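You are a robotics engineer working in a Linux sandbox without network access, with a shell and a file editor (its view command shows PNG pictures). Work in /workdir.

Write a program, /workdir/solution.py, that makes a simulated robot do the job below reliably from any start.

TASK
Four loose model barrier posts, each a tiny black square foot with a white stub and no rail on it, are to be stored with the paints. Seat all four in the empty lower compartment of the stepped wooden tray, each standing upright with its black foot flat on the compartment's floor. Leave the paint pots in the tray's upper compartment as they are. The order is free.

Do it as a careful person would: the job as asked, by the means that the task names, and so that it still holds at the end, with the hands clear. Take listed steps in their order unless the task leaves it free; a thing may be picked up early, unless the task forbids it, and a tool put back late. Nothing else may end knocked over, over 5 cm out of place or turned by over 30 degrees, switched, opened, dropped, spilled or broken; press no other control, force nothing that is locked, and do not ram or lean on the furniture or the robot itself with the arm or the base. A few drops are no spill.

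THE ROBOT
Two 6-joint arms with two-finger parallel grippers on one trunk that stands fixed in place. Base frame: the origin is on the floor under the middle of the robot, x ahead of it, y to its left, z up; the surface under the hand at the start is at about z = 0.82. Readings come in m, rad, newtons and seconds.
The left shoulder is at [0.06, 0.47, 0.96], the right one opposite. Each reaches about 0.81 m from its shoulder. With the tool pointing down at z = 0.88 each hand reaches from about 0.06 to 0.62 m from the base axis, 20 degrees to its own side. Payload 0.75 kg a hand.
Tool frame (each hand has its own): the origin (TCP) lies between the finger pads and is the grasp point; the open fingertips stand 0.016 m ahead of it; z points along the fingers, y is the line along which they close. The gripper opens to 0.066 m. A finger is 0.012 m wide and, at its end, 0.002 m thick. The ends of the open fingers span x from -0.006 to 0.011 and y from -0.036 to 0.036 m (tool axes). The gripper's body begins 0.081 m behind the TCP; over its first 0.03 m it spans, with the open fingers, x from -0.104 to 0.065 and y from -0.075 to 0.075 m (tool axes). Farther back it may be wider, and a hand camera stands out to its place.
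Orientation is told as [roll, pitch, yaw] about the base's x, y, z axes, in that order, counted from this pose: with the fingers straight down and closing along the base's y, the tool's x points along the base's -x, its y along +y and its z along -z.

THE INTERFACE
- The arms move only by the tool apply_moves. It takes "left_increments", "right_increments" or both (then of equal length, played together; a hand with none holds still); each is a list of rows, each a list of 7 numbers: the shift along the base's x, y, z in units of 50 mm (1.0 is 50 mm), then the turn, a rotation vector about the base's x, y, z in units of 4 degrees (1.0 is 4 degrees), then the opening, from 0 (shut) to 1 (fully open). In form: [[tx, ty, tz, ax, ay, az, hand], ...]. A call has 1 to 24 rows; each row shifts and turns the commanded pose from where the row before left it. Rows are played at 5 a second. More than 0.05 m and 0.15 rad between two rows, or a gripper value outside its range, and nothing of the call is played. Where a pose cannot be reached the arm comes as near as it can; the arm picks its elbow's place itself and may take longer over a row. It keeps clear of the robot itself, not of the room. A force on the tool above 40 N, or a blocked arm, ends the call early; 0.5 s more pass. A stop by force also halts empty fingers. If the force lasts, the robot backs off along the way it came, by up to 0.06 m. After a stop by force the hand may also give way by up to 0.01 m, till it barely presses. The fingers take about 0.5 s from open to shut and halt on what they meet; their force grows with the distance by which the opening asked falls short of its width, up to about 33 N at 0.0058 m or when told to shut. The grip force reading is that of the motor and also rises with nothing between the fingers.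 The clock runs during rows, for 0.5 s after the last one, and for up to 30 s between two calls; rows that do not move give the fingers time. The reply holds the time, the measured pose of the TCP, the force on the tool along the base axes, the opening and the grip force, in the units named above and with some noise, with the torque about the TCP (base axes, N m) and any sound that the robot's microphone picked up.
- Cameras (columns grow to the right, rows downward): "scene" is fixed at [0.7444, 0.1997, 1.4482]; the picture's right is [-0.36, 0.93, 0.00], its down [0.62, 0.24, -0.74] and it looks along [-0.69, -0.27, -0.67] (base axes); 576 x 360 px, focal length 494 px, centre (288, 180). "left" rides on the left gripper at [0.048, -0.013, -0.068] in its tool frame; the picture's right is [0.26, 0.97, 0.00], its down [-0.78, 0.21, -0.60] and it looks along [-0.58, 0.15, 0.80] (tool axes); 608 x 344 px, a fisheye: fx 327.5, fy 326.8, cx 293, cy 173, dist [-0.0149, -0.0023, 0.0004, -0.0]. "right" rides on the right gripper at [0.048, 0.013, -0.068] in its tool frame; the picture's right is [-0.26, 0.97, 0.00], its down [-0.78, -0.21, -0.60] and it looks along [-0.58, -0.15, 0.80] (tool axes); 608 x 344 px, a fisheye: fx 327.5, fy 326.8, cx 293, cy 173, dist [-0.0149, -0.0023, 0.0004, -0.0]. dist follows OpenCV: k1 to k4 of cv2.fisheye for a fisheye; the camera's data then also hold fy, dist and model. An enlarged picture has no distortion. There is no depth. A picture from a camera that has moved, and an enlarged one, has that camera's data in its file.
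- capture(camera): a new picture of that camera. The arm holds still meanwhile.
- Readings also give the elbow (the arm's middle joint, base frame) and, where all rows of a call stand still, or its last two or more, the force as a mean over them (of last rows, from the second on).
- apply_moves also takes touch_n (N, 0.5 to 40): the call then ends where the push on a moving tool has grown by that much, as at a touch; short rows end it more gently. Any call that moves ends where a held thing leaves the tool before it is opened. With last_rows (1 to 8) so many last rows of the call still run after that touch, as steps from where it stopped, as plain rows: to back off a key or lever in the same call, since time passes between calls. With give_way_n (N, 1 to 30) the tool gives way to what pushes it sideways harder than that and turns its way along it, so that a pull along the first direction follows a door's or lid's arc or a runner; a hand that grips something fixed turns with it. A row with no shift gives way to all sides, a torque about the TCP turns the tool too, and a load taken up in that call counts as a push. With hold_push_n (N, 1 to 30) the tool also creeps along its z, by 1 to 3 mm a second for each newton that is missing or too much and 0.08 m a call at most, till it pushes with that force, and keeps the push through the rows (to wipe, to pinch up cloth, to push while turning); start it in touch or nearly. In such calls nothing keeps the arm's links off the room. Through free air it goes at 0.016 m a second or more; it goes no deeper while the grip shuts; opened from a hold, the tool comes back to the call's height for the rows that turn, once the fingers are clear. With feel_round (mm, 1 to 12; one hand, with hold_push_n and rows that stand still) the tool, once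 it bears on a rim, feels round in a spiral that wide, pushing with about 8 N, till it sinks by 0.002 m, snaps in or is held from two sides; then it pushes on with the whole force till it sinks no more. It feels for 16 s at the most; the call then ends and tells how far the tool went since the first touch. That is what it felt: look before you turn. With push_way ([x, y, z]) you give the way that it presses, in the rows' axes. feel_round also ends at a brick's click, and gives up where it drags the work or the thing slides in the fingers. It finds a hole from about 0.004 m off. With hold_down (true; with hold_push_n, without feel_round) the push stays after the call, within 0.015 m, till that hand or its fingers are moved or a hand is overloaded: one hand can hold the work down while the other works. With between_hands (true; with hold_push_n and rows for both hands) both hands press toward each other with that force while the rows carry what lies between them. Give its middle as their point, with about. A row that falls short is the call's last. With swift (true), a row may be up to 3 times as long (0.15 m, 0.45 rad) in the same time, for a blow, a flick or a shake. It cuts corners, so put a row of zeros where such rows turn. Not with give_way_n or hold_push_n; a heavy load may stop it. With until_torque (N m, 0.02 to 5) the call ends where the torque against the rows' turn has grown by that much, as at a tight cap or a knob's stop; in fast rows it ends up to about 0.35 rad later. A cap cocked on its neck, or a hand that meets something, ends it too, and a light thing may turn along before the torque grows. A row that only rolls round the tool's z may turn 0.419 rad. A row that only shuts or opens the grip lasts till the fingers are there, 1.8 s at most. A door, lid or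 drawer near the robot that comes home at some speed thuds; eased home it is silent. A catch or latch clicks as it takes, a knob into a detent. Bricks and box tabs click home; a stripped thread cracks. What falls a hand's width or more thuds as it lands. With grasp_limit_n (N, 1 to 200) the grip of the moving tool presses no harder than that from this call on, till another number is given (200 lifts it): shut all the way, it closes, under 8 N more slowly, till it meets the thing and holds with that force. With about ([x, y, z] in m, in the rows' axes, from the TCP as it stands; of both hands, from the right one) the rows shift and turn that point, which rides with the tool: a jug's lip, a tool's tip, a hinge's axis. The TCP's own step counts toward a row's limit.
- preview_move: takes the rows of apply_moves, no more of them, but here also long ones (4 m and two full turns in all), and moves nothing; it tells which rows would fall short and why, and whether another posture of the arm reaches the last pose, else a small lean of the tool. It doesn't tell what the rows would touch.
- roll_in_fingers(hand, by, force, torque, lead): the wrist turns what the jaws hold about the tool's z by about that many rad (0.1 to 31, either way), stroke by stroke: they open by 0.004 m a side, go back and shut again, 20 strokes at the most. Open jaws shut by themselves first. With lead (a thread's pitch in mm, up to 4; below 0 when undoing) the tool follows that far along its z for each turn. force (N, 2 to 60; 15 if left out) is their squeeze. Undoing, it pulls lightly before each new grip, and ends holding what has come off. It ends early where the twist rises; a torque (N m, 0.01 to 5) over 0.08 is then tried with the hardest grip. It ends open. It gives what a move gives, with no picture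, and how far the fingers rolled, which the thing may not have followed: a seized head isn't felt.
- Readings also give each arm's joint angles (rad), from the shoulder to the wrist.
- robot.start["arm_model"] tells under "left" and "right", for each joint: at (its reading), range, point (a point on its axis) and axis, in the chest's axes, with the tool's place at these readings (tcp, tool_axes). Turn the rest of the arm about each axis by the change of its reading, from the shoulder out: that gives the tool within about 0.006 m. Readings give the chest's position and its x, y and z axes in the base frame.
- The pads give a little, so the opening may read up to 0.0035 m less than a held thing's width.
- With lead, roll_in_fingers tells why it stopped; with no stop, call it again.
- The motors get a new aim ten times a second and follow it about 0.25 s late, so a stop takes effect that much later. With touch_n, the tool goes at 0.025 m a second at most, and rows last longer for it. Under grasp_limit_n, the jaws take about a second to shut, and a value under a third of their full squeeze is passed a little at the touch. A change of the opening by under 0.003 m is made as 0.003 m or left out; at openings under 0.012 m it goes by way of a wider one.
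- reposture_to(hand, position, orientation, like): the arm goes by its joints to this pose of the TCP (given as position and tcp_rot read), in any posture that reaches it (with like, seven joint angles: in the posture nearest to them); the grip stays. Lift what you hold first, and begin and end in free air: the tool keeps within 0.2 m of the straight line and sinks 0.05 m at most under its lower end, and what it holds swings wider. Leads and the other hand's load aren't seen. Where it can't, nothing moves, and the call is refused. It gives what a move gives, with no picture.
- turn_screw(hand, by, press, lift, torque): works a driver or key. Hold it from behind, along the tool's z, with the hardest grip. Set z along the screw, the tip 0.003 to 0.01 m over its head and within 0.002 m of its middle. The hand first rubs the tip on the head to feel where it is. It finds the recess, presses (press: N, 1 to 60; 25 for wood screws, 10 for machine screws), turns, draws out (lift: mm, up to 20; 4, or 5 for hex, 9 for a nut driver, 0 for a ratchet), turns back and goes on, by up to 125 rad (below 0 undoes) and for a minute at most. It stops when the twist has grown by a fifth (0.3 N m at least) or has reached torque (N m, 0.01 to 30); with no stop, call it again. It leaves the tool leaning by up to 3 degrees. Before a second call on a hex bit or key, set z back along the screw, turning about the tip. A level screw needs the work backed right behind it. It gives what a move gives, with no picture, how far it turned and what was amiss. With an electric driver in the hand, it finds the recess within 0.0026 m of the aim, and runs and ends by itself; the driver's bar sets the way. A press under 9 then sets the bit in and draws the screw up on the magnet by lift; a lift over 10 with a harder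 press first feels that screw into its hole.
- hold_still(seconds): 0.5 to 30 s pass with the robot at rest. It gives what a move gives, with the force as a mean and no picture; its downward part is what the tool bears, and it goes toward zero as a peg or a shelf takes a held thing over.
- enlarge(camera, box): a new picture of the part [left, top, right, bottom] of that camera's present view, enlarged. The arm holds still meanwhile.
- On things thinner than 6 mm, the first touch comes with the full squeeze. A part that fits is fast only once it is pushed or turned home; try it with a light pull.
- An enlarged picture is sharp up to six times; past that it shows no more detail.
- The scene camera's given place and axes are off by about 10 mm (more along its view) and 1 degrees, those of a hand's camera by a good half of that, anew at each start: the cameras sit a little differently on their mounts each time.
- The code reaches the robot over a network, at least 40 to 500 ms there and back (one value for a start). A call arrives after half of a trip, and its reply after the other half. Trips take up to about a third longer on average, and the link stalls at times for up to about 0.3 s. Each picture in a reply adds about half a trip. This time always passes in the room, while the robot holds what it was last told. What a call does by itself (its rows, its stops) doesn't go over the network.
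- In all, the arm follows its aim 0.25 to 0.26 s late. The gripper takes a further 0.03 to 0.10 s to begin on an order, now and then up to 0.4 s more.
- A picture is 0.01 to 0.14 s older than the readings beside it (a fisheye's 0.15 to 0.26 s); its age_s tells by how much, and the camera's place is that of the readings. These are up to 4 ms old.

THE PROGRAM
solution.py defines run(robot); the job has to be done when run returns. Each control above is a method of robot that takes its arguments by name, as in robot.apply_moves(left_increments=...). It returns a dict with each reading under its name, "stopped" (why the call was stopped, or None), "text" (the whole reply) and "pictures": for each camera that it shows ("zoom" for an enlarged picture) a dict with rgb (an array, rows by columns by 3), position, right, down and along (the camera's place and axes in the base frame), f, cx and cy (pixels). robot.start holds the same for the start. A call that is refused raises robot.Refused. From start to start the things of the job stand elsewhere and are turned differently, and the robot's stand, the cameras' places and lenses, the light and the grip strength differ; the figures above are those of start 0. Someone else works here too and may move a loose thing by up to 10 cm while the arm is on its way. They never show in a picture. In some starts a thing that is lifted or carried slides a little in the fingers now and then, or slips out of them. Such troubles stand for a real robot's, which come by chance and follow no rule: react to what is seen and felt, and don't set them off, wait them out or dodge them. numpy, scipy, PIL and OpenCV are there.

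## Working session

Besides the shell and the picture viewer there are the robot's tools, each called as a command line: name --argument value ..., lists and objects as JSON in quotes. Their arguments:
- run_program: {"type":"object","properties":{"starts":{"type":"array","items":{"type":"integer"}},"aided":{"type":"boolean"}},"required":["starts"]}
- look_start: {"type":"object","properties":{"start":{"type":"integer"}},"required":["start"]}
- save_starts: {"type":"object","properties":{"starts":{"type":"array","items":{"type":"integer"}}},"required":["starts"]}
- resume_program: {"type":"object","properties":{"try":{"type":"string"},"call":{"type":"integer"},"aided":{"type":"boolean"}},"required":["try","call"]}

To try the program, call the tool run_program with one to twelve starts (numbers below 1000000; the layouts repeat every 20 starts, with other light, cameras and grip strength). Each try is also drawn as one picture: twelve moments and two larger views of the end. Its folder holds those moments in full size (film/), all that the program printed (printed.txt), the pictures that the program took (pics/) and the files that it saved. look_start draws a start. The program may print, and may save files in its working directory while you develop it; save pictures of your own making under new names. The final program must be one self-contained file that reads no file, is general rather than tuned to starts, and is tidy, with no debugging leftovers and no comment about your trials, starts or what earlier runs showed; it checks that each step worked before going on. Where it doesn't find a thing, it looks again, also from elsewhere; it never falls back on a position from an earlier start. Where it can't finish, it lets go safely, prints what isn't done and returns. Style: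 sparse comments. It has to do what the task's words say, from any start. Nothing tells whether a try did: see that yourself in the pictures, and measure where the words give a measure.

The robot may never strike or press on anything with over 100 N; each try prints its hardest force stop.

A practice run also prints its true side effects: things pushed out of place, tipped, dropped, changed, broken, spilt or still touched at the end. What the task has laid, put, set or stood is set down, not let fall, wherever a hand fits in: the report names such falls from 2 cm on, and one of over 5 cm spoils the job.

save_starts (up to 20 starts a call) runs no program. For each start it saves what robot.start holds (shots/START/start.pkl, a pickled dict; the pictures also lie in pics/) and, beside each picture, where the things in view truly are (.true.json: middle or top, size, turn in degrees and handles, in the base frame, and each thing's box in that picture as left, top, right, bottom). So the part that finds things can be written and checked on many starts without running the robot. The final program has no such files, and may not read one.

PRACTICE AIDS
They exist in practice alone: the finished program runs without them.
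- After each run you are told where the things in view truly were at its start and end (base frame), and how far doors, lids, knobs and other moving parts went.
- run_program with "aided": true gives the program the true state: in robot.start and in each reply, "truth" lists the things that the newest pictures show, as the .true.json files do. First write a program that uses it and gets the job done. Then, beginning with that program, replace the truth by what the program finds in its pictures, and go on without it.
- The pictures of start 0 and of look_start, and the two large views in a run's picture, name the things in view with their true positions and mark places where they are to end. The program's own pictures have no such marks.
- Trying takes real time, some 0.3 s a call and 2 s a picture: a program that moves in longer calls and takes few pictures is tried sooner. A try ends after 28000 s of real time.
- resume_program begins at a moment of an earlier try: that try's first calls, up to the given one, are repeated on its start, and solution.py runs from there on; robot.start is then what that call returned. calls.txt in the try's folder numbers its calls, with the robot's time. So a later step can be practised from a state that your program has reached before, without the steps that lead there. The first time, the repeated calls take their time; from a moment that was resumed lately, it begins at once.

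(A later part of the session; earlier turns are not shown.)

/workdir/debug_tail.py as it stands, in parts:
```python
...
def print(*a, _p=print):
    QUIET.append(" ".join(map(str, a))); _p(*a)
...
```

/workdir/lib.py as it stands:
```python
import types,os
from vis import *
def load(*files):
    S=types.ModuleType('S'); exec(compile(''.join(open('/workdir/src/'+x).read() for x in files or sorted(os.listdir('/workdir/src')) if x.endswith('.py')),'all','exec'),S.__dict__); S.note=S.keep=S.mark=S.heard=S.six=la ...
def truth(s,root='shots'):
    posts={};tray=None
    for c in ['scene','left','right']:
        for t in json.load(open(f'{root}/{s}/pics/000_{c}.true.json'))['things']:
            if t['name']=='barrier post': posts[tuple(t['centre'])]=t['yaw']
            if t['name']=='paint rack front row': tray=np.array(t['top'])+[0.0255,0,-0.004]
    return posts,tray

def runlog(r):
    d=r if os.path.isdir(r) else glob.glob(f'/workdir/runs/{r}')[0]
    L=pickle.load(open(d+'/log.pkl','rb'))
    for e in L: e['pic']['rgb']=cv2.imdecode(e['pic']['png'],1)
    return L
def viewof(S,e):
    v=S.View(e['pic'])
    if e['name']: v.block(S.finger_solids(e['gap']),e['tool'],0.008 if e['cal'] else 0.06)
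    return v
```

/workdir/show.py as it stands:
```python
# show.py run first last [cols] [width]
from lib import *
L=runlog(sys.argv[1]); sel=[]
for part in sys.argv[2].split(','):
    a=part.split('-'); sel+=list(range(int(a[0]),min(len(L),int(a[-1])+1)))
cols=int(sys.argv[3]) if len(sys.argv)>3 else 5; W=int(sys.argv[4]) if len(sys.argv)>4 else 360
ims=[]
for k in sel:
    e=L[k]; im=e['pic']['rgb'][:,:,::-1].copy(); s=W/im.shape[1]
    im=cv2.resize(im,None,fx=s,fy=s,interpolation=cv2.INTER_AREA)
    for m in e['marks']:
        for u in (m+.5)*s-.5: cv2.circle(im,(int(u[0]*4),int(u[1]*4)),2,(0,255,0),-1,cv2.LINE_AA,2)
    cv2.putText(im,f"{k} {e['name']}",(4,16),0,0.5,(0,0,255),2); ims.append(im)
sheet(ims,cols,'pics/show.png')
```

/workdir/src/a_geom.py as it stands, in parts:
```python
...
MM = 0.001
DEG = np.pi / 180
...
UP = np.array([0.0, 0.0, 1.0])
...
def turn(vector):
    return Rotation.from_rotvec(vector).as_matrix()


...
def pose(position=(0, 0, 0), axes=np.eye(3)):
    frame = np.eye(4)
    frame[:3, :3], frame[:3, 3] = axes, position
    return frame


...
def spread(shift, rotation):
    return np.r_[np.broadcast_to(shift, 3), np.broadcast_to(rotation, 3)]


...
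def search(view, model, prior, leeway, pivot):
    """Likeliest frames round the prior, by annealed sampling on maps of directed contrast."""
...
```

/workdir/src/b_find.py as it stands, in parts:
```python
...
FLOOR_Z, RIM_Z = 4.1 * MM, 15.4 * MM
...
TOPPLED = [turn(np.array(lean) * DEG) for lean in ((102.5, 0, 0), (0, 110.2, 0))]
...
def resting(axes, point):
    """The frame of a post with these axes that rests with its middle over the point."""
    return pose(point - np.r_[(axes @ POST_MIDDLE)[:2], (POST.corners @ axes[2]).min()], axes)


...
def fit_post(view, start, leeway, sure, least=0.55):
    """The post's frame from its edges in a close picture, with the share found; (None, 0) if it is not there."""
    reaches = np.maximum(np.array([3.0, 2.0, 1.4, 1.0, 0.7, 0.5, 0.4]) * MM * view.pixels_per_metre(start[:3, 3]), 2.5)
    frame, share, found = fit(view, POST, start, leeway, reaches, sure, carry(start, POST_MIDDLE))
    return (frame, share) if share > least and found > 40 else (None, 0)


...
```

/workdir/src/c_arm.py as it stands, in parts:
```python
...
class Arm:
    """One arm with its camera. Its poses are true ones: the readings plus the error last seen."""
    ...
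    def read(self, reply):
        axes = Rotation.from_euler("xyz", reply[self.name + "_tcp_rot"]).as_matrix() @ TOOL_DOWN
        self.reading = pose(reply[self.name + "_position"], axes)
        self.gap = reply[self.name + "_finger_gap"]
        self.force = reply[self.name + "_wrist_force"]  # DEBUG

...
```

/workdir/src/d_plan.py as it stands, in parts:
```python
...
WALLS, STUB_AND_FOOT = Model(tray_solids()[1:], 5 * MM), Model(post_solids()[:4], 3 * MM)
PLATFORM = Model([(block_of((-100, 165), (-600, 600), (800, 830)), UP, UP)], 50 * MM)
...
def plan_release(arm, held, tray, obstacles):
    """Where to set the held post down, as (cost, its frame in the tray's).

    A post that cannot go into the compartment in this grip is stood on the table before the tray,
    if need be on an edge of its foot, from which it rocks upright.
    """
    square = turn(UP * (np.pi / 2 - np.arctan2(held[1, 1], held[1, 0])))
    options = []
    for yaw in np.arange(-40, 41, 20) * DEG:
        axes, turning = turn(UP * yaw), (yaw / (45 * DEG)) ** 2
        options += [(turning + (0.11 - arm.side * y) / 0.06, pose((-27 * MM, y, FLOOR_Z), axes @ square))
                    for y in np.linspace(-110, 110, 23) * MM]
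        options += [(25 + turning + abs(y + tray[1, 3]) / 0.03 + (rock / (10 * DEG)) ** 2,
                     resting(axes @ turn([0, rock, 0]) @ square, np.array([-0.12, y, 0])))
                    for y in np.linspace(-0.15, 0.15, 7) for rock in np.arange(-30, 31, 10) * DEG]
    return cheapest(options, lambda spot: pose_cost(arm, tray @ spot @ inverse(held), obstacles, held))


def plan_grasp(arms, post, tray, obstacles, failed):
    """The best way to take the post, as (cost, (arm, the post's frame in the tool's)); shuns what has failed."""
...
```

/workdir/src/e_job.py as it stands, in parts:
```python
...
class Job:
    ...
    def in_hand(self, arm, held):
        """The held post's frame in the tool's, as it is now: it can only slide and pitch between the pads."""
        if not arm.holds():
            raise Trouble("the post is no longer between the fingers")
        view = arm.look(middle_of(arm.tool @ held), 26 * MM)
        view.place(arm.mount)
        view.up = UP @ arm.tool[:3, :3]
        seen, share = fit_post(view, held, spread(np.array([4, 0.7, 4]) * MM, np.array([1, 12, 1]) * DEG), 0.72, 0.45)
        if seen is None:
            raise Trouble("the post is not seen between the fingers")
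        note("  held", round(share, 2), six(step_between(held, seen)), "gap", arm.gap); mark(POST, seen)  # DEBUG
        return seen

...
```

run_program --starts '[3,5,8,15]' --aided true

```text
start 3: the program ran to its end; ended at 917 s after 378 calls; force stops 0; side effects: post tipped; picture: runs/018_start3/film.png
truly, at the start (base frame, m): barrier post middle [0.315, 0.091, 0.829], turned 50.0 degrees; paint rack front row top [0.424, 0.05, 0.824], turned -90.0 degrees; barrier post middle [0.326, 0.134, 0.829], turned 180.0 degrees; barrier post middle [0.288, -0.047, 0.829], turned -141.0 degrees; barrier post middle [0.343, -0.148, 0.829], turned -28.0 degrees; dusty sand pot lid middle [0.478, -0.054, 0.908], turned -102.0 degrees; slate blue pot lid middle [0.478, -0.002, 0.908], turned -79.0 degrees; dusty sand paint pot middle [0.477, -0.054, 0.885], turned -102.0 degrees; red oxide pot lid middle [0.478, 0.102, 0.908], turned -93.0 degrees; yellow ochre pot lid middle [0.478, 0.154, 0.908], turned -100.0 degrees; moss green pot lid middle [0.478, 0.05, 0.908], turned -86.0 degrees; slate blue paint pot middle [0.477, -0.002, 0.885], turned -79.0 degrees; red oxide paint pot middle [0.477, 0.102, 0.885], turned -93.0 degrees; yellow ochre paint pot middle [0.477, 0.154, 0.885], turned -100.0 degrees; moss green paint pot middle [0.477, 0.05, 0.885], turned -86.0 degrees; paint rack middle [0.45, 0.05, 0.852], turned -90.0 degrees
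truly, at the end (base frame, m): barrier post middle [0.425, 0.079, 0.834], turned 0.0 degrees; paint rack front row top [0.425, 0.05, 0.824], turned -90.0 degrees; barrier post middle [0.418, 0.139, 0.831], turned 179.0 degrees; barrier post middle [0.425, 0.0, 0.834], turned 180.0 degrees; barrier post middle [0.424, -0.04, 0.834], turned 180.0 degrees; diorama base board middle [0.36, 0.53, 0.824], turned -90.0 degrees; yellow ochre pot lid middle [0.478, 0.154, 0.908], turned -100.0 degrees; yellow ochre paint pot middle [0.478, 0.154, 0.885], turned -100.0 degrees; ruler middle [0.53, 0.53, 0.821], turned -90.0 degrees; red oxide pot lid middle [0.478, 0.102, 0.908], turned -93.0 degrees; sanding block middle [0.58, 0.31, 0.835], turned 0.0 degrees; red oxide paint pot middle [0.478, 0.102, 0.885], turned -93.0 degrees
Looking again: dropped on purpose.
Looking again: dropped on purpose.
Looking again: no loose post can be taken.
Looking again: no loose post can be taken.
Looking again: no loose post can be taken.
Looking again: no loose post can be taken.
Looking again: no loose post can be taken.
Looking again: no loose post can be taken.
Looking again: no loose post can be taken.
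Looking again: no loose post can be taken.
Looking again: no loose post can be taken.
Looking again: no loose post can be taken.
Not done: 3 of 4 posts are seated, 1 could not be seated and 0 were not found.
cpu 435

start 5: the program ran to its end; ended at 1302 s after 474 calls; force stops 0; side effects: post tipped; post tipped; picture: runs/018_start5/film.png
truly, at the start (base frame, m): barrier post middle [0.386, 0.226, 0.829], turned 143.0 degrees; paint rack front row top [0.424, 0.0, 0.824], turned -90.0 degrees; barrier post middle [0.284, 0.103, 0.829], turned -101.0 degrees; barrier post middle [0.351, -0.17, 0.829], turned 95.0 degrees; barrier post middle [0.431, -0.242, 0.829], turned 69.0 degrees; yellow ochre pot lid middle [0.478, 0.104, 0.908], turned -100.0 degrees; red oxide pot lid middle [0.478, 0.052, 0.908], turned -93.0 degrees; yellow ochre paint pot middle [0.477, 0.104, 0.885], turned -100.0 degrees; red oxide paint pot middle [0.477, 0.052, 0.885], turned -93.0 degrees; moss green pot lid middle [0.478, 0.0, 0.908], turned -86.0 degrees; moss green paint pot middle [0.477, 0.0, 0.885], turned -86.0 degrees; slate blue pot lid middle [0.478, -0.052, 0.908], turned -79.0 degrees; paint rack middle [0.45, 0.0, 0.852], turned -90.0 degrees; slate blue paint pot middle [0.477, -0.052, 0.885], turned -79.0 degrees; dusty sand pot lid middle [0.478, -0.104, 0.908], turned -102.0 degrees; dusty sand paint pot middle [0.477, -0.104, 0.885], turned -102.0 degrees
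truly, at the end (base frame, m): barrier post middle [0.411, 0.088, 0.834], turned -178.0 degrees; paint rack front row top [0.427, 0.0, 0.824], turned -90.0 degrees; barrier post middle [0.381, 0.05, 0.828], turned -22.0 degrees; barrier post middle [0.421, -0.087, 0.831], turned -179.0 degrees; barrier post middle [0.425, -0.028, 0.834], turned -180.0 degrees; diorama base board middle [0.36, 0.48, 0.824], turned -90.0 degrees; ruler middle [0.53, 0.48, 0.821], turned -90.0 degrees; dusty sand pot lid middle [0.479, -0.104, 0.908], turned -102.0 degrees; yellow ochre pot lid middle [0.479, 0.104, 0.908], turned -100.0 degrees; dusty sand paint pot middle [0.479, -0.104, 0.885], turned -102.0 degrees; yellow ochre paint pot middle [0.479, 0.104, 0.885], turned -100.0 degrees; sanding block middle [0.58, 0.26, 0.835], turned 0.0 degrees
Looking again: dropped on purpose.
Looking again: dropped on purpose.
Looking again: dropped on purpose.
Looking again: the post is not seen between the fingers.
Looking again: the post is not seen between the fingers.
Looking again: the post is not seen between the fingers.
Looking again: the post is not seen between the fingers.
Looking again: no loose post can be taken.
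Looking again: no loose post can be taken.
Looking again: no loose post can be taken.
Looking again: no loose post can be taken.
Looking again: no loose post can be taken.
Not done: 2 of 4 posts are seated, 2 could not be seated and 0 were not found.
cpu 672

start 8: the program ran to its end; ended at 542 s after 232 calls; force stops 0; side effects: none; picture: runs/018_start8/film.png
truly, at the start (base frame, m): barrier post middle [0.29, 0.224, 0.829], turned 137.0 degrees; paint rack front row top [0.424, 0.0, 0.824], turned -90.0 degrees; barrier post middle [0.343, -0.01, 0.829], turned 108.0 degrees; barrier post middle [0.286, 0.026, 0.829], turned 178.0 degrees; barrier post middle [0.258, -0.015, 0.829], turned 32.0 degrees; dusty sand pot lid middle [0.478, -0.104, 0.908], turned -102.0 degrees; slate blue pot lid middle [0.478, -0.052, 0.908], turned -79.0 degrees; dusty sand paint pot middle [0.477, -0.104, 0.885], turned -102.0 degrees; moss green pot lid middle [0.478, 0.0, 0.908], turned -86.0 degrees; slate blue paint pot middle [0.477, -0.052, 0.885], turned -79.0 degrees; yellow ochre pot lid middle [0.478, 0.104, 0.908], turned -100.0 degrees; moss green paint pot middle [0.477, 0.0, 0.885], turned -86.0 degrees; red oxide pot lid middle [0.478, 0.052, 0.908], turned -93.0 degrees; yellow ochre paint pot middle [0.477, 0.104, 0.885], turned -100.0 degrees; paint rack middle [0.45, 0.0, 0.852], turned -90.0 degrees; red oxide paint pot middle [0.477, 0.052, 0.885], turned -93.0 degrees
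truly, at the end (base frame, m): barrier post middle [0.423, 0.088, 0.834], turned 180.0 degrees; paint rack front row top [0.425, 0.0, 0.824], turned -90.0 degrees; barrier post middle [0.424, -0.038, 0.834], turned 0.0 degrees; barrier post middle [0.423, 0.037, 0.834], turned 179.0 degrees; barrier post middle [0.425, -0.087, 0.834], turned 0.0 degrees; diorama base board middle [0.36, 0.48, 0.824], turned -90.0 degrees; ruler middle [0.53, 0.48, 0.821], turned -90.0 degrees; yellow ochre pot lid middle [0.478, 0.104, 0.908], turned -100.0 degrees; dusty sand pot lid middle [0.478, -0.104, 0.908], turned -102.0 degrees; yellow ochre paint pot middle [0.478, 0.104, 0.885], turned -100.0 degrees; dusty sand paint pot middle [0.478, -0.104, 0.885], turned -102.0 degrees; sanding block middle [0.58, 0.26, 0.835], turned 0.0 degrees
Looking again: dropped on purpose.
Looking again: dropped on purpose.
All four posts stand in the tray's lower compartment.
cpu 207

start 15: the program ran to its end; ended at 553 s after 254 calls; force stops 0; side effects: none; picture: runs/018_start15/film.png
truly, at the start (base frame, m): barrier post middle [0.366, 0.242, 0.829], turned 169.0 degrees; paint rack front row top [0.475, 0.05, 0.824], turned -90.0 degrees; barrier post middle [0.329, 0.212, 0.829], turned -101.0 degrees; barrier post middle [0.388, 0.099, 0.829], turned 91.0 degrees; barrier post middle [0.372, -0.24, 0.829], turned -93.0 degrees; yellow ochre pot lid middle [0.528, 0.154, 0.908], turned -100.0 degrees; dusty sand pot lid middle [0.527, -0.054, 0.908], turned -102.0 degrees; slate blue pot lid middle [0.527, -0.002, 0.908], turned -79.0 degrees; yellow ochre paint pot middle [0.528, 0.154, 0.885], turned -100.0 degrees; red oxide pot lid middle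 [0.528, 0.102, 0.908], turned -93.0 degrees; dusty sand paint pot middle [0.527, -0.054, 0.885], turned -102.0 degrees; moss green pot lid middle [0.528, 0.05, 0.908], turned -86.0 degrees; slate blue paint pot middle [0.527, -0.002, 0.885], turned -79.0 degrees; red oxide paint pot middle [0.528, 0.102, 0.885], turned -93.0 degrees; moss green paint pot middle [0.528, 0.05, 0.885], turned -86.0 degrees; paint rack middle [0.5, 0.05, 0.852], turned -90.0 degrees
truly, at the end (base frame, m): barrier post middle [0.468, 0.08, 0.834], turned -18.0 degrees; paint rack front row top [0.475, 0.05, 0.824], turned -90.0 degrees; barrier post middle [0.474, 0.038, 0.834], turned 0.0 degrees; barrier post middle [0.474, 0.139, 0.834], turned 180.0 degrees; barrier post middle [0.475, -0.04, 0.834], turned 180.0 degrees; diorama base board middle [0.41, 0.53, 0.824], turned -90.0 degrees; yellow ochre pot lid middle [0.528, 0.154, 0.908], turned -100.0 degrees; yellow ochre paint pot middle [0.528, 0.154, 0.885], turned -100.0 degrees; ruler middle [0.58, 0.53, 0.821], turned -90.0 degrees; red oxide pot lid middle [0.528, 0.102, 0.908], turned -93.0 degrees
Looking again: dropped on purpose.
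Looking again: dropped on purpose.
Looking again: dropped on purpose.
All four posts stand in the tray's lower compartment.
cpu 213
```

```bash
cd /workdir && grep -n "survey\|choose\|DROP\|Looking\|target\|shut\|held\|While" runs/018_start5/notes.txt | cut -c1-170 | head -70; echo; grep -n "survey\|choose\|DROP\|Looking" runs/018_start3/notes.txt | cut -c1-170| head -18
```

```text
16:57s v14 survey <277 101 820 h78 t0.0> <343 -173 820 h95 t0.0> <383 223 820 h143 t0.0> <424 -246 820 h69 t0.0>
17:57s v14 choose <277 101 820 h78 t0.0> 0.4 left lean 18 narrow False
23:79s v17   shut 0.0104 0.01128
24:81s v18   held 0.9 [-0.4 0.2 -0.4 -0.1 -1.5 0.1] gap 0.0104
25:81s v18 DROP here (1, 0, 0) -55
26:Looking again: dropped on purpose.
37:139s v28 survey <378 224 820 h143 t0.0> <344 83 830 h-10 t102.5> <342 -174 820 h95 t0.0> <422 -246 820 h69 t0.0>
38:139s v28 choose <378 224 820 h143 t0.0> 0.4 left lean 18 narrow False
44:164s v31   shut 0.0104 0.01128
45:166s v32   held 0.88 [-0.3 0.2 -1.7 -0.1 -1.2 -0.0] gap 0.0104
46:166s v32 target <-27 90 4 h-180 t0.0> 0.3
48:170s v32 DROP tray (0, 1, 0) 35
49:Looking again: dropped on purpose.
60:227s v42 survey <343 -174 820 h94 t0.0> <346 83 830 h-10 t102.5> <403 85 824 h1 t0.0> <423 -247 820 h69 t0.0>
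61:227s v42 choose <343 -174 820 h94 t0.0> 0.4 right lean 18 narrow False
67:252s v45   shut 0.0104 0.01128
68:254s v46   held 0.76 [-1.1 0.1 -2.3 0.0 -1.9 0.2] gap 0.0104
69:254s v46 target <-27 -90 4 h-0 t0.0> 0.4
71:261s v46 DROP wall (0, 1, 0) -10
72:Looking again: dropped on purpose.
85:319s v58 survey <404 -91 833 h-180 t110.2> <424 -246 820 h69 t0.0> <347 82 830 h-10 t102.5> <404 84 824 h1 t0.0>
86:319s v58 choose <424 -246 820 h69 t0.0> 1.4 right lean 18 narrow False
92:353s v61   shut 0.0104 0.01128
93:355s v62   held 0.74 [1.1 0.0 -0.3 -0.2 -0.9 0.1] gap 0.0104
94:355s v62 target <-27 -30 4 h-180 t0.0> 1.3
97:360s v64   held 0.66 [0.1 0.0 -0.4 0.2 -0.4 0.1] gap 0.0104
99:364s v66   held 0.7 [-0.0 0.0 0.1 -0.0 -0.2 0.1] gap 0.0104
103:368s v68   held 0.66 [-0.1 -0.1 -0.0 0.1 -0.3 0.0] gap 0.0104
106:373s v69 choose <347 82 830 h-10 t102.5> 16.5 right lean 60 narrow True
112:401s v72   shut 0.0052 0.0058
113:403s v73   held 0.87 [-0.8 0.0 -0.9 0.0 -1.4 -0.2] gap 0.0052
114:403s v73 target <-27 10 4 h90 t0.0> 8.1
117:410s v75   held 0.82 [0.0 -0.0 0.2 -0.2 0.1 0.3] gap 0.0052
119:415s v77   held 0.64 [-0.0 0.1 -0.1 0.2 0.3 -0.0] gap 0.0052
123:420s v79   held 0.47 [10.0 0.0 4.3 -0.1 4.9 0.0] gap 0.0052
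125:426s v80   held 0.87 [0.0 -0.1 0.0 0.1 -0.2 -0.1] gap 0.0052
127:428s v82   held 0.81 [0.2 0.1 -0.4 -0.0 0.1 0.0] gap 0.0052
134:Looking again: the post is not seen between the fingers.
146:516s v95 survey <347 78 830 h-11 t102.5> <404 -91 833 h-180 t110.2> <416 -32 824 h0 t0.0> <403 85 824 h1 t0.0>
147:516s v95 choose <347 78 830 h-11 t102.5> 24.5 right lean 60 narrow True
153:554s v98   shut 0.0052 0.0058
154:556s v99   held 0.84 [-0.1 0.2 -1.1 -0.3 -1.8 0.3] gap 0.0052
155:556s v99 target <-27 10 4 h90 t0.0> 7.4
158:563s v101   held 0.83 [0.1 -0.1 -0.0 0.3 -0.1 -0.1] gap 0.0052
160:568s v103   held 0.65 [-0.0 0.0 0.1 0.1 0.4 -0.1] gap 0.0052
165:574s v105   held 0.45 [11.0 -0.2 1.0 0.1 13.6 0.0] gap 0.0052
167:580s v106   held 0.84 [0.1 -0.1 -0.2 0.0 -0.2 -0.0] gap 0.0052
169:582s v108   held 0.78 [0.1 0.1 -0.2 0.0 0.1 0.0] gap 0.0052
174:587s v110   held 0.68 [10.6 0.0 2.3 -0.2 7.8 0.3] gap 0.0052
176:593s v111   held 0.85 [-0.1 -0.1 0.2 0.1 -0.1 -0.1] gap 0.0052
178:595s v113   held 0.79 [0.1 0.1 -0.2 -0.1 0.2 0.0] gap 0.0052
185:Looking again: the post is not seen between the fingers.
196:675s v125 survey <358 67 830 h-15 t102.5> <416 -31 824 h0 t0.0> <404 85 824 h1 t0.0> <404 -91 833 h-180 t110.2>
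197:675s v125 choose <358 67 830 h-15 t102.5> 24.6 right lean 60 narrow True
203:710s v128   shut 0.0049 0.0058
204:712s v129   held 0.84 [3.1 0.1 2.1 -0.1 0.3 -0.0] gap 0.0049
205:712s v129 target <-27 10 4 h90 t0.0> 5.1
208:722s v131   held 0.83 [0.1 0.0 -0.1 -0.0 0.1 0.1] gap 0.0049
210:727s v133   held 0.54 [1.0 -0.2 1.9 0.1 1.0 -0.1] gap 0.0049
217:Looking again: the post is not seen between the fingers.
229:822s v146 survey <416 -33 824 h-0 t0.0> <367 60 830 h-19 t102.5> <404 84 824 h1 t0.0> <405 -91 833 h180 t110.2>
230:822s v146 choose <367 60 830 h-19 t102.5> 24.5 right lean 60 narrow True
238:859s v150   shut 0.0055 0.0058
239:861s v151   held 0.83 [1.8 0.2 1.0 -0.4 -0.8 0.2] gap 0.0055
240:861s v151 target <-27 10 4 h90 t0.0> 5.8
243:869s v153   held 0.86 [0.2 -0.1 -0.2 0.4 0.1 -0.1] gap 0.0055
245:874s v155   held 0.78 [0.1 0.0 -0.1 0.2 0.2 0.1] gap 0.0055
251:Looking again: the post is not seen between the fingers.
263:973s v168 survey <417 -32 824 h-0 t0.0> <377 54 830 h-22 t102.5> <404 83 824 h1 t0.0> <405 -91 833 h-180 t110.2>
264:Looking again: no loose post can be taken.

12:36s v10 survey <287 -46 820 h39 t0.0> <325 135 820 h-0 t0.0> <342 -147 820 h152 t0.0> <314 92 820 h50 t0.0>
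13:36s v10 choose <287 -46 820 h39 t0.0> 0.4 right lean 18 narrow False
23:62s v15 DROP here (1, 0, 0) -55
24:Looking again: dropped on purpose.
35:113s v25 survey <286 -51 829 h5 t110.2> <341 -147 820 h152 t0.0> <323 135 820 h-0 t0.0> <312 91 820 h50 t0.0>
36:113s v25 choose <341 -147 820 h152 t0.0> 0.4 right lean 18 narrow False
62:173s v38 choose <323 135 820 h-0 t0.0> 0.4 left lean 18 narrow False
74:214s v43 DROP wall (0, 1, 0) -10
75:Looking again: dropped on purpose.
86:268s v53 survey <408 140 833 h180 t110.2> <314 92 820 h50 t0.0> <286 -51 829 h5 t110.2> <422 -39 824 h-0 t0.0>
87:268s v53 choose <314 92 820 h50 t0.0> 1.4 left lean 18 narrow False
110:316s v65 choose <286 -51 829 h5 t110.2> 31.4 right lean 78 narrow False
131:369s v76 choose <330 4 820 h-1 t0.0> 1.6 right lean 24 narrow False
151:Looking again: no loose post can be taken.
162:452s v97 survey <407 141 833 h180 t110.2> <424 81 824 h1 t0.0> <423 -39 824 h0 t0.0> <424 1 824 h-0 t0.0>
163:Looking again: no loose post can be taken.
174:500s v107 survey <409 137 833 h179 t110.2> <424 77 824 h-0 t0.0> <421 -43 824 h-1 t0.0> <423 -3 824 h-1 t0.0>
175:Looking again: no loose post can be taken.
```

View /workdir/runs/018_start5/film.png

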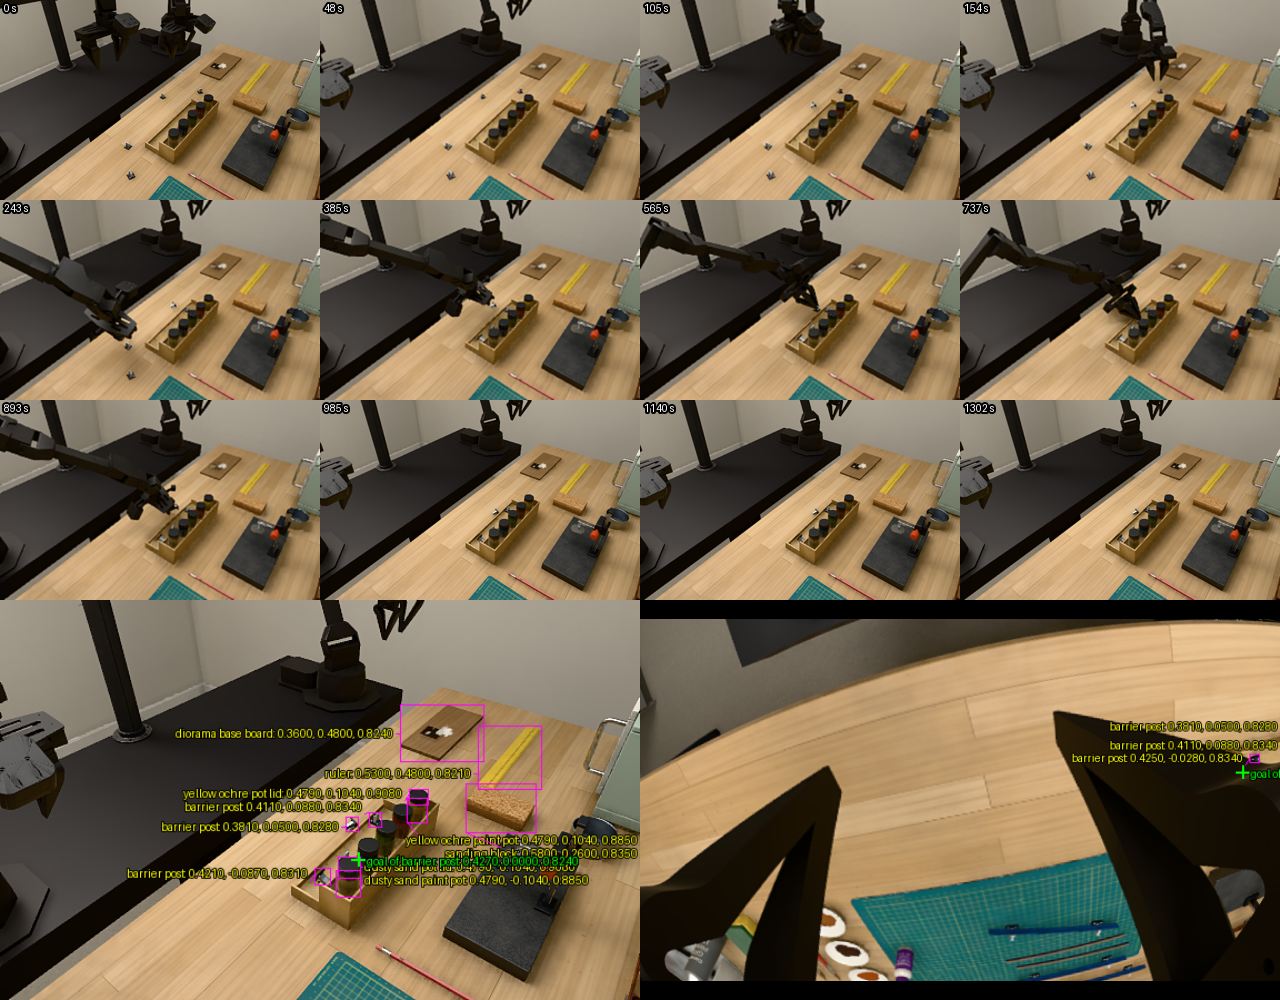

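```bash
cd /workdir && sed -n 114,134p runs/018_start5/notes.txt; python3 show.py runs/018_start5 73,75,77,79,82,84,133,135 4 400
```

```text
403s v73 target <-27 10 4 h90 t0.0> 8.1
403s v73   convey 0 3
410s v74   anchor 0.66 change [-2.9 3.3 10.3 3.3 -2.9 2.0] error [-8.6 1.9 5.8 1.8 -1.8 0.0]
410s v75   held 0.82 [0.0 -0.0 0.2 -0.2 0.1 0.3] gap 0.0052
415s v76   anchor 0.71 change [1.4 0.6 -0.4 -0.2 -1.2 -0.2] error [-7.2 2.5 5.3 1.7 -3.0 -0.1]
415s v77   held 0.64 [-0.0 0.1 -0.1 0.2 0.3 -0.0] gap 0.0052
415s v77   miss [-0.6 3.6 -8.2 0.8 0.5 0.3]
420s v77   down [2.3 1.7 3.9 0.3 -0.4 -0.2] [-6.7, -16.2, 6.2]
420s v78   anchor 0.64 change [-0.1 0.5 -0.3 -0.0 0.1 -0.1] error [-7.2 3.0 5.0 1.7 -2.9 -0.2]
420s v79   held 0.47 [10.0 0.0 4.3 -0.1 4.9 0.0] gap 0.0052
420s v79   miss [-0.7 -2.4 9.7 -0.3 -4.4 0.2]
426s v80   held 0.87 [0.0 -0.1 0.0 0.1 -0.2 -0.1] gap 0.0052
428s v81   anchor 0.7 change [-0.5 -2.7 -0.1 0.3 1.1 1.1] error [-7.8 0.3 4.9 2.0 -1.8 0.9]
428s v82   held 0.81 [0.2 0.1 -0.4 -0.0 0.1 0.0] gap 0.0052
428s v82   miss [2.1 3.5 -10.1 -0.1 -1.0 -1.3]
432s v82   down [1.0 2.0 3.3 0.5 0.2 0.0] [-6.3, -17.2, 6.5]
433s v82   down [0.3 1.4 2.9 0.2 -0.4 0.1] [-3.0, -6.5, 6.3]
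433s v83   anchor 0.65 change [0.8 1.9 0.1 -0.2 -0.9 -0.9] error [-6.9 2.2 5.0 1.8 -2.7 0.0]
433s v84   convey 0.035 3
447s v84   down [-0.4 1.2 6.3 0.5 -0.3 -0.2] [2.4, 0.9, 9.3]
Looking again: the post is not seen between the fingers.
```

View /workdir/pics/show.png

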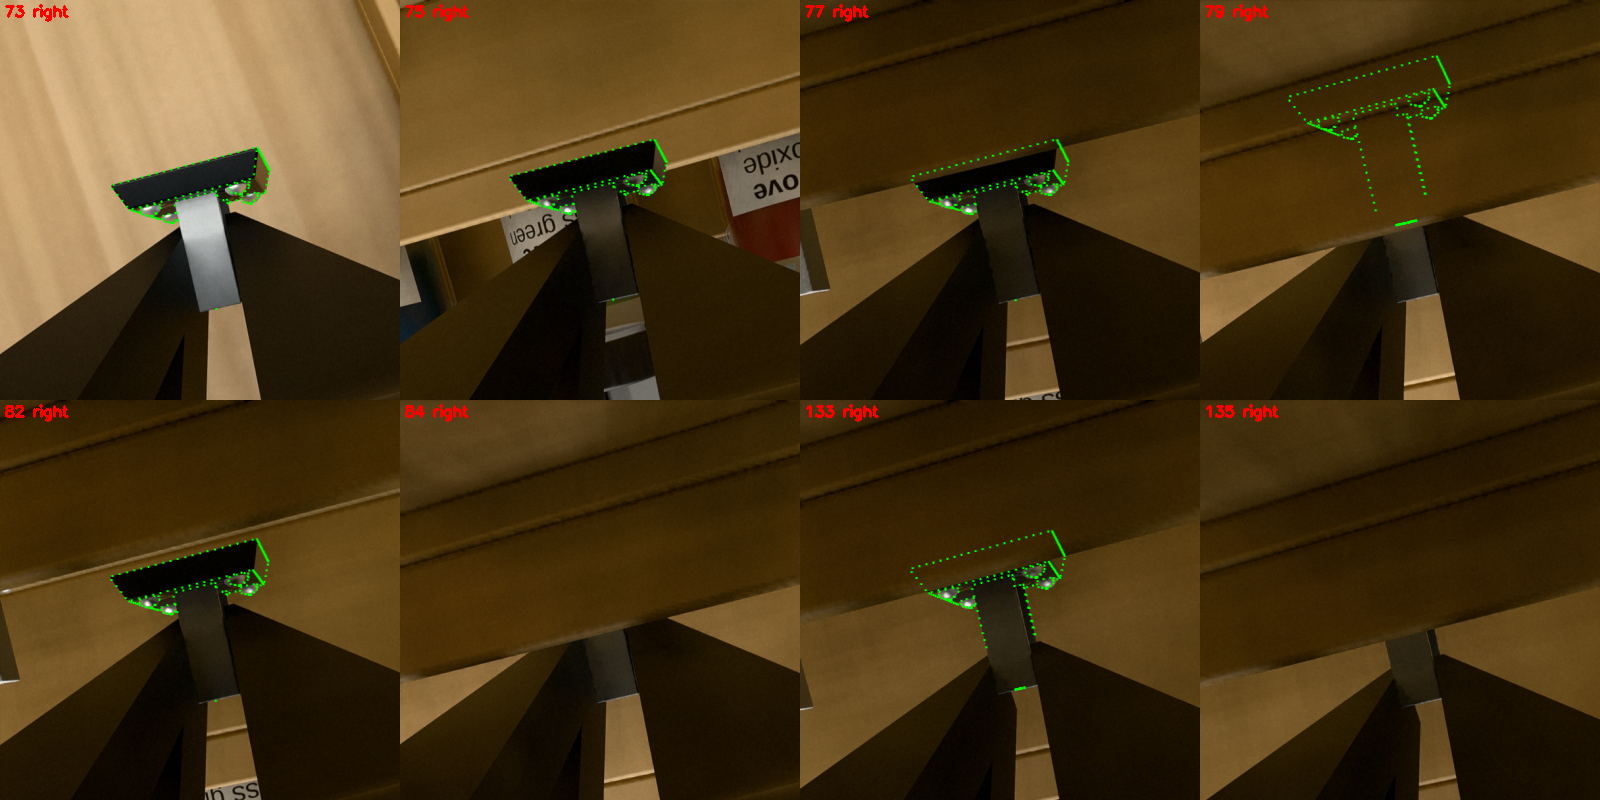

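```bash
cd /workdir && cat > q44.py <<'EOF'
import glob,re,numpy as np
rows=[]
for f in sorted(glob.glob('runs/01[3-9]_start*/notes.txt')+glob.glob('runs/0[2-9]*_start*/notes.txt')):
    N=open(f).read().splitlines()
    for i,l in enumerate(N):
        if ' held ' in l:
            ch=np.array(re.search(r'\[(.*?)\]',l).group(1).split(),float)
            first='shut' in N[i-1]
            rows.append((f[5:-10],first,np.linalg.norm(ch[:3]),np.linalg.norm(ch[3:]),l))
        if '!!' in l: print(f,l)
for first in (True,False):
    R=[r for r in rows if r[1]==first and not r[0].startswith('018_start5')]
    print('first' if first else 'later',len(R))
    for r in sorted(R,key=lambda r:-r[2]-r[3]/3)[:8]: print('  ',r[0],r[4])
EOF
python3 q44.py; cat t_plan.py
```

```text
first 93
   018_start3 62s v15   held 0.83 [-4.0 0.1 -1.7 0.2 -1.9 -0.0] gap 0.0106
   018_start15 255s v47   held 0.75 [1.5 0.2 -4.1 0.1 -0.1 0.1] gap 0.0106
   017_start17 138s v38   held 0.74 [-2.6 -0.1 -2.5 -0.1 -1.8 -0.3] gap 0.0106
   017_start18 303s v59   held 0.75 [3.4 0.1 -1.6 -0.5 0.1 -0.1] gap 0.0106
   018_start15 71s v16   held 0.77 [-1.5 0.3 -3.0 -0.3 -1.0 0.3] gap 0.0106
   015_start11 144s v29   held 0.82 [3.3 0.0 -1.0 0.1 -0.8 0.1] gap 0.0104
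   017_start15 200s v51   held 0.78 [1.7 0.2 -2.9 -0.0 -0.8 -0.1] gap 0.0106
   015_start0 227s v44   held 0.7 [-2.0 -0.0 2.2 -0.1 -1.5 0.1] gap 0.0105
later 256
   015_start13 329s v67   held 0.69 [-0.2 0.0 -0.6 0.2 -3.3 -0.3] gap 0.0104
   017_start9 146s v27   held 0.68 [0.1 -0.0 -0.9 -0.0 -2.5 0.0] gap 0.0104
   017_start19 94s v19   held 0.66 [0.2 0.0 -1.0 -0.1 -1.7 0.0] gap 0.0104
   016_start14 302s v61   held 0.64 [0.5 0.0 -1.1 -0.1 -0.5 -0.0] gap 0.0106
   016_start4 258s v50   held 0.67 [-0.0 -0.1 0.7 -0.1 1.3 0.1] gap 0.0105
   016_start14 311s v63   held 0.82 [-0.6 -0.1 0.7 -0.1 0.5 -0.3] gap 0.0106
   015_start1 94s v17   held 0.75 [-0.0 0.0 0.5 -0.2 1.5 -0.1] gap 0.0106
   018_start15 449s v87   held 0.91 [0.3 -0.2 -0.7 0.3 -0.3 0.2] gap 0.0106
from lib import *
import time
S=load(); globals().update({k:v for k,v in S.__dict__.items() if not k.startswith('__')})
for s in map(int,sys.argv[1:]) if len(sys.argv)>1 else range(20):
    class R: start=pickle.load(open(f'shots/{s}/start.pkl','rb'))
    arms=[Arm(R,n) for n in('left','right')]
    ps,tr=truth(s); tray=pose(np.r_[tr[:2],.82].round(2))
    posts=[pose((p[0],p[1],.82),turn(UP*y*DEG)) for p,y in ps.items()]
    print(s,tray[:2,3],len(posts))
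    todo=list(range(len(posts)))
    for step in range(8):
        if not todo: break
        t0=time.time()
        obs=lambda k:[(WALLS,tray),(PLATFORM,np.eye(4))]+[(STUB_AND_FOOT,p) for j,p in enumerate(posts) if j!=k]
        plans={k:plan_grasp(arms,posts[k],tray,obs(k)) for k in todo}
        k=min(plans,key=lambda k:plans[k][0]); c,o=plans[k]
        if o is None: print('   NONE',[posts[k][:2,3] for k in todo]); break
        arm,held=o; tool=posts[k]@inverse(held); c2,spot=plan_release(arm,held,tray,obs(k)); t2=tray@spot@inverse(held)
        print(f'   {posts[k][:2,3].round(2)} {arm.name:5} cost {c:.1f}/{c2:.1f} narrow {abs(held[1,0])>.7:d} lean {np.degrees(np.arcsin(held[0,2])):.0f} yaw {np.degrees(np.arctan2(-tool[0,1],tool[1,1])):.0f} clr {clearance(tool,obs(k))*1e3:.0f} r {np.linalg.norm(arm.to_wrist(tool)):.3f} -> {(spot[:2,3]*1e3).round()} yaw {np.degrees(np.arctan2(-t2[0,1],t2[1,1])):.0f} clr {clearance(t2,obs(k),held)*1e3:.0f} r {np.linalg.norm(arm.to_wrist(t2)):.3f}  {time.time()-t0:.1f}s')
        posts[k]=tray@spot
        if spot[0,3]>-.06: todo.remove(k)
```

```bash
cd /workdir && nproc && python3 - <<'EOF'
def sub(p,a,b):
    s=open(p).read(); assert s.count(a)==1,(p,a,s.count(a)); open(p,'w').write(s.replace(a,b))
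p='src/e_job.py'
sub(p,'''        seen, share = fit_post(view, held, spread(np.array([4, 0.7, 4]) * MM, np.array([1, 12, 1]) * DEG), 0.72, 0.45)
''','''        leeway = spread(np.array([4, 0.7, 4]) * MM, np.array([1, 12, 1]) * DEG)
        seen, share = fit_post(view, held, leeway, 0.72)
        if seen is None:  # in deep shadow, fewer edges will do if they are where they were
            seen, share = fit_post(view, held, leeway, 0, least=0.45)
''')
p='src/d_plan.py'
sub(p,'''    options = []
    for yaw in np.arange(-40, 41, 20) * DEG:
        axes, turning = turn(UP * yaw), (yaw / (45 * DEG)) ** 2
        options += [(turning + (0.11 - arm.side * y) / 0.06, pose((-27 * MM, y, FLOOR_Z), axes @ square))
                    for y in np.linspace(-110, 110, 23) * MM]
''','''    in_sight = held[2, 2] < -np.cos(38 * DEG)  # at a greater lean the front wall hides the foot
    options = []
    for yaw in np.arange(-40, 41, 20) * DEG:
        axes, turning = turn(UP * yaw), (yaw / (45 * DEG)) ** 2
        options += [(turning + (0.11 - arm.side * y) / 0.06, pose((-27 * MM, y, FLOOR_Z), axes @ square))
                    for y in np.linspace(-110, 110, 23) * MM if in_sight]
''')
EOF
cat > t_lie.py <<'EOF'
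import os; os.environ['OMP_NUM_THREADS']=os.environ['OPENBLAS_NUM_THREADS']='1'
from lib import *
import time, multiprocessing as mp
S=load(); globals().update({k:v for k,v in S.__dict__.items() if not k.startswith('__')})
class R: start=pickle.load(open(f'shots/0/start.pkl','rb'))
arms=[Arm(R,n) for n in('left','right')]
def one(a):
    tx,dx,y,att,yaw=a
    tray=pose((tx,0,.82))
    ax=TOPPLED[att]; d=np.arctan2(ax[1,2],ax[0,2])
    post=resting(turn(UP*(yaw*DEG-d))@ax,np.array([tx+dx,y,.82]))
    t0=time.process_time()
    c,o=plan_grasp(arms,post,tray,[(WALLS,tray),(PLATFORM,np.eye(4))],[])
    return c,time.process_time()-t0
if __name__=='__main__':
  with mp.Pool() as P:
    yaws=list(range(0,181,30))
    print(yaws)
    for tx in (.40,.50):
      for dx,y in ((-.08,0),(-.12,0),(-.15,0),(-.12,.1),(-.12,.2),(0,.2)):
        for att in (0,1):
            r=P.map(one,[(tx,dx,y,att,w) for w in range(0,360,30)])
            print(tx,dx,y,att,' '.join(f'{c:4.0f}' for c,_ in r),'t %.1f'%max(t for _,t in r),flush=True)
EOF
timeout 570 python3 t_lie.py
```

```text
2
[0, 30, 60, 90, 120, 150, 180]
0.4 -0.08 0 0  inf  inf  inf   44   35   32   32   32   35   44  inf  inf t 6.2
0.4 -0.08 0 1  inf  inf  inf  inf   42   33   33   33   42  inf  inf  inf t 5.5
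0.4 -0.12 0 0  inf  inf   36   32   32   32   32   32   32   32   36  inf t 6.1
0.4 -0.12 0 1  inf  inf   35   29   30   33   33   33   30   29   35  inf t 4.9
0.4 -0.15 0 0   45   39   32   32   32   32   32   32   32   32   32   39 t 6.0
0.4 -0.15 0 1  inf   48   35   29   33   33   33   33   33   29   35   48 t 5.1
0.4 -0.12 0.1 0  inf   40   33   32   32   32   32   32   32   32   34  inf t 5.9
0.4 -0.12 0.1 1  inf  inf   31   29   41   33   33   33   30   29   35  inf t 5.1
0.4 -0.12 0.2 0   32   32   32   32   32   32   32   32   32   32   34  inf t 3.8
0.4 -0.12 0.2 1   30   29   29   29   30   33   33   33   30   29   35  inf t 3.3
0.4 0 0.2 0   34   32   32   32   32   32   32   34  inf  inf  inf  inf t 3.2
0.4 0 0.2 1   31   29   29   29   29   29   29   32  inf  inf  inf  inf t 2.7
0.5 -0.08 0 0  inf  inf  inf   43   31   30   30   30   31   43  inf  inf t 2.8
0.5 -0.08 0 1  inf  inf  inf  inf   30   29   29   29   30  inf  inf  inf t 2.5
0.5 -0.12 0 0  inf  inf   34   30   30   30   30   30   30   30   34  inf t 3.2
0.5 -0.12 0 1  inf  inf   34   29   29   29   29   29   29   29   34  inf t 2.3
0.5 -0.15 0 0  inf   39   32   30   35   30   30   30   35   30   32   39 t 3.0
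0.5 -0.15 0 1  inf   49   34   29   41   29   29   29   41   29   34   49 t 2.4
0.5 -0.12 0.1 0  inf   39   32   30   30   30   30   30   30   30   38  inf t 2.4
0.5 -0.12 0.1 1  inf  inf   31   29   29   29   29   29   29   29  inf  inf t 2.3
0.5 -0.12 0.2 0   30   30   30   30   30   30   30   30   30   30   34  inf t 1.5
0.5 -0.12 0.2 1   30   29   29   29   29   29   29   29   29   29   33  inf t 1.3
0.5 0 0.2 0  inf   36   30   30   30   35   30   32  inf  inf  inf  inf t 1.4
0.5 0 0.2 1  inf   35   29   29   29   29   29   32  inf  inf  inf  inf t 1.3
```

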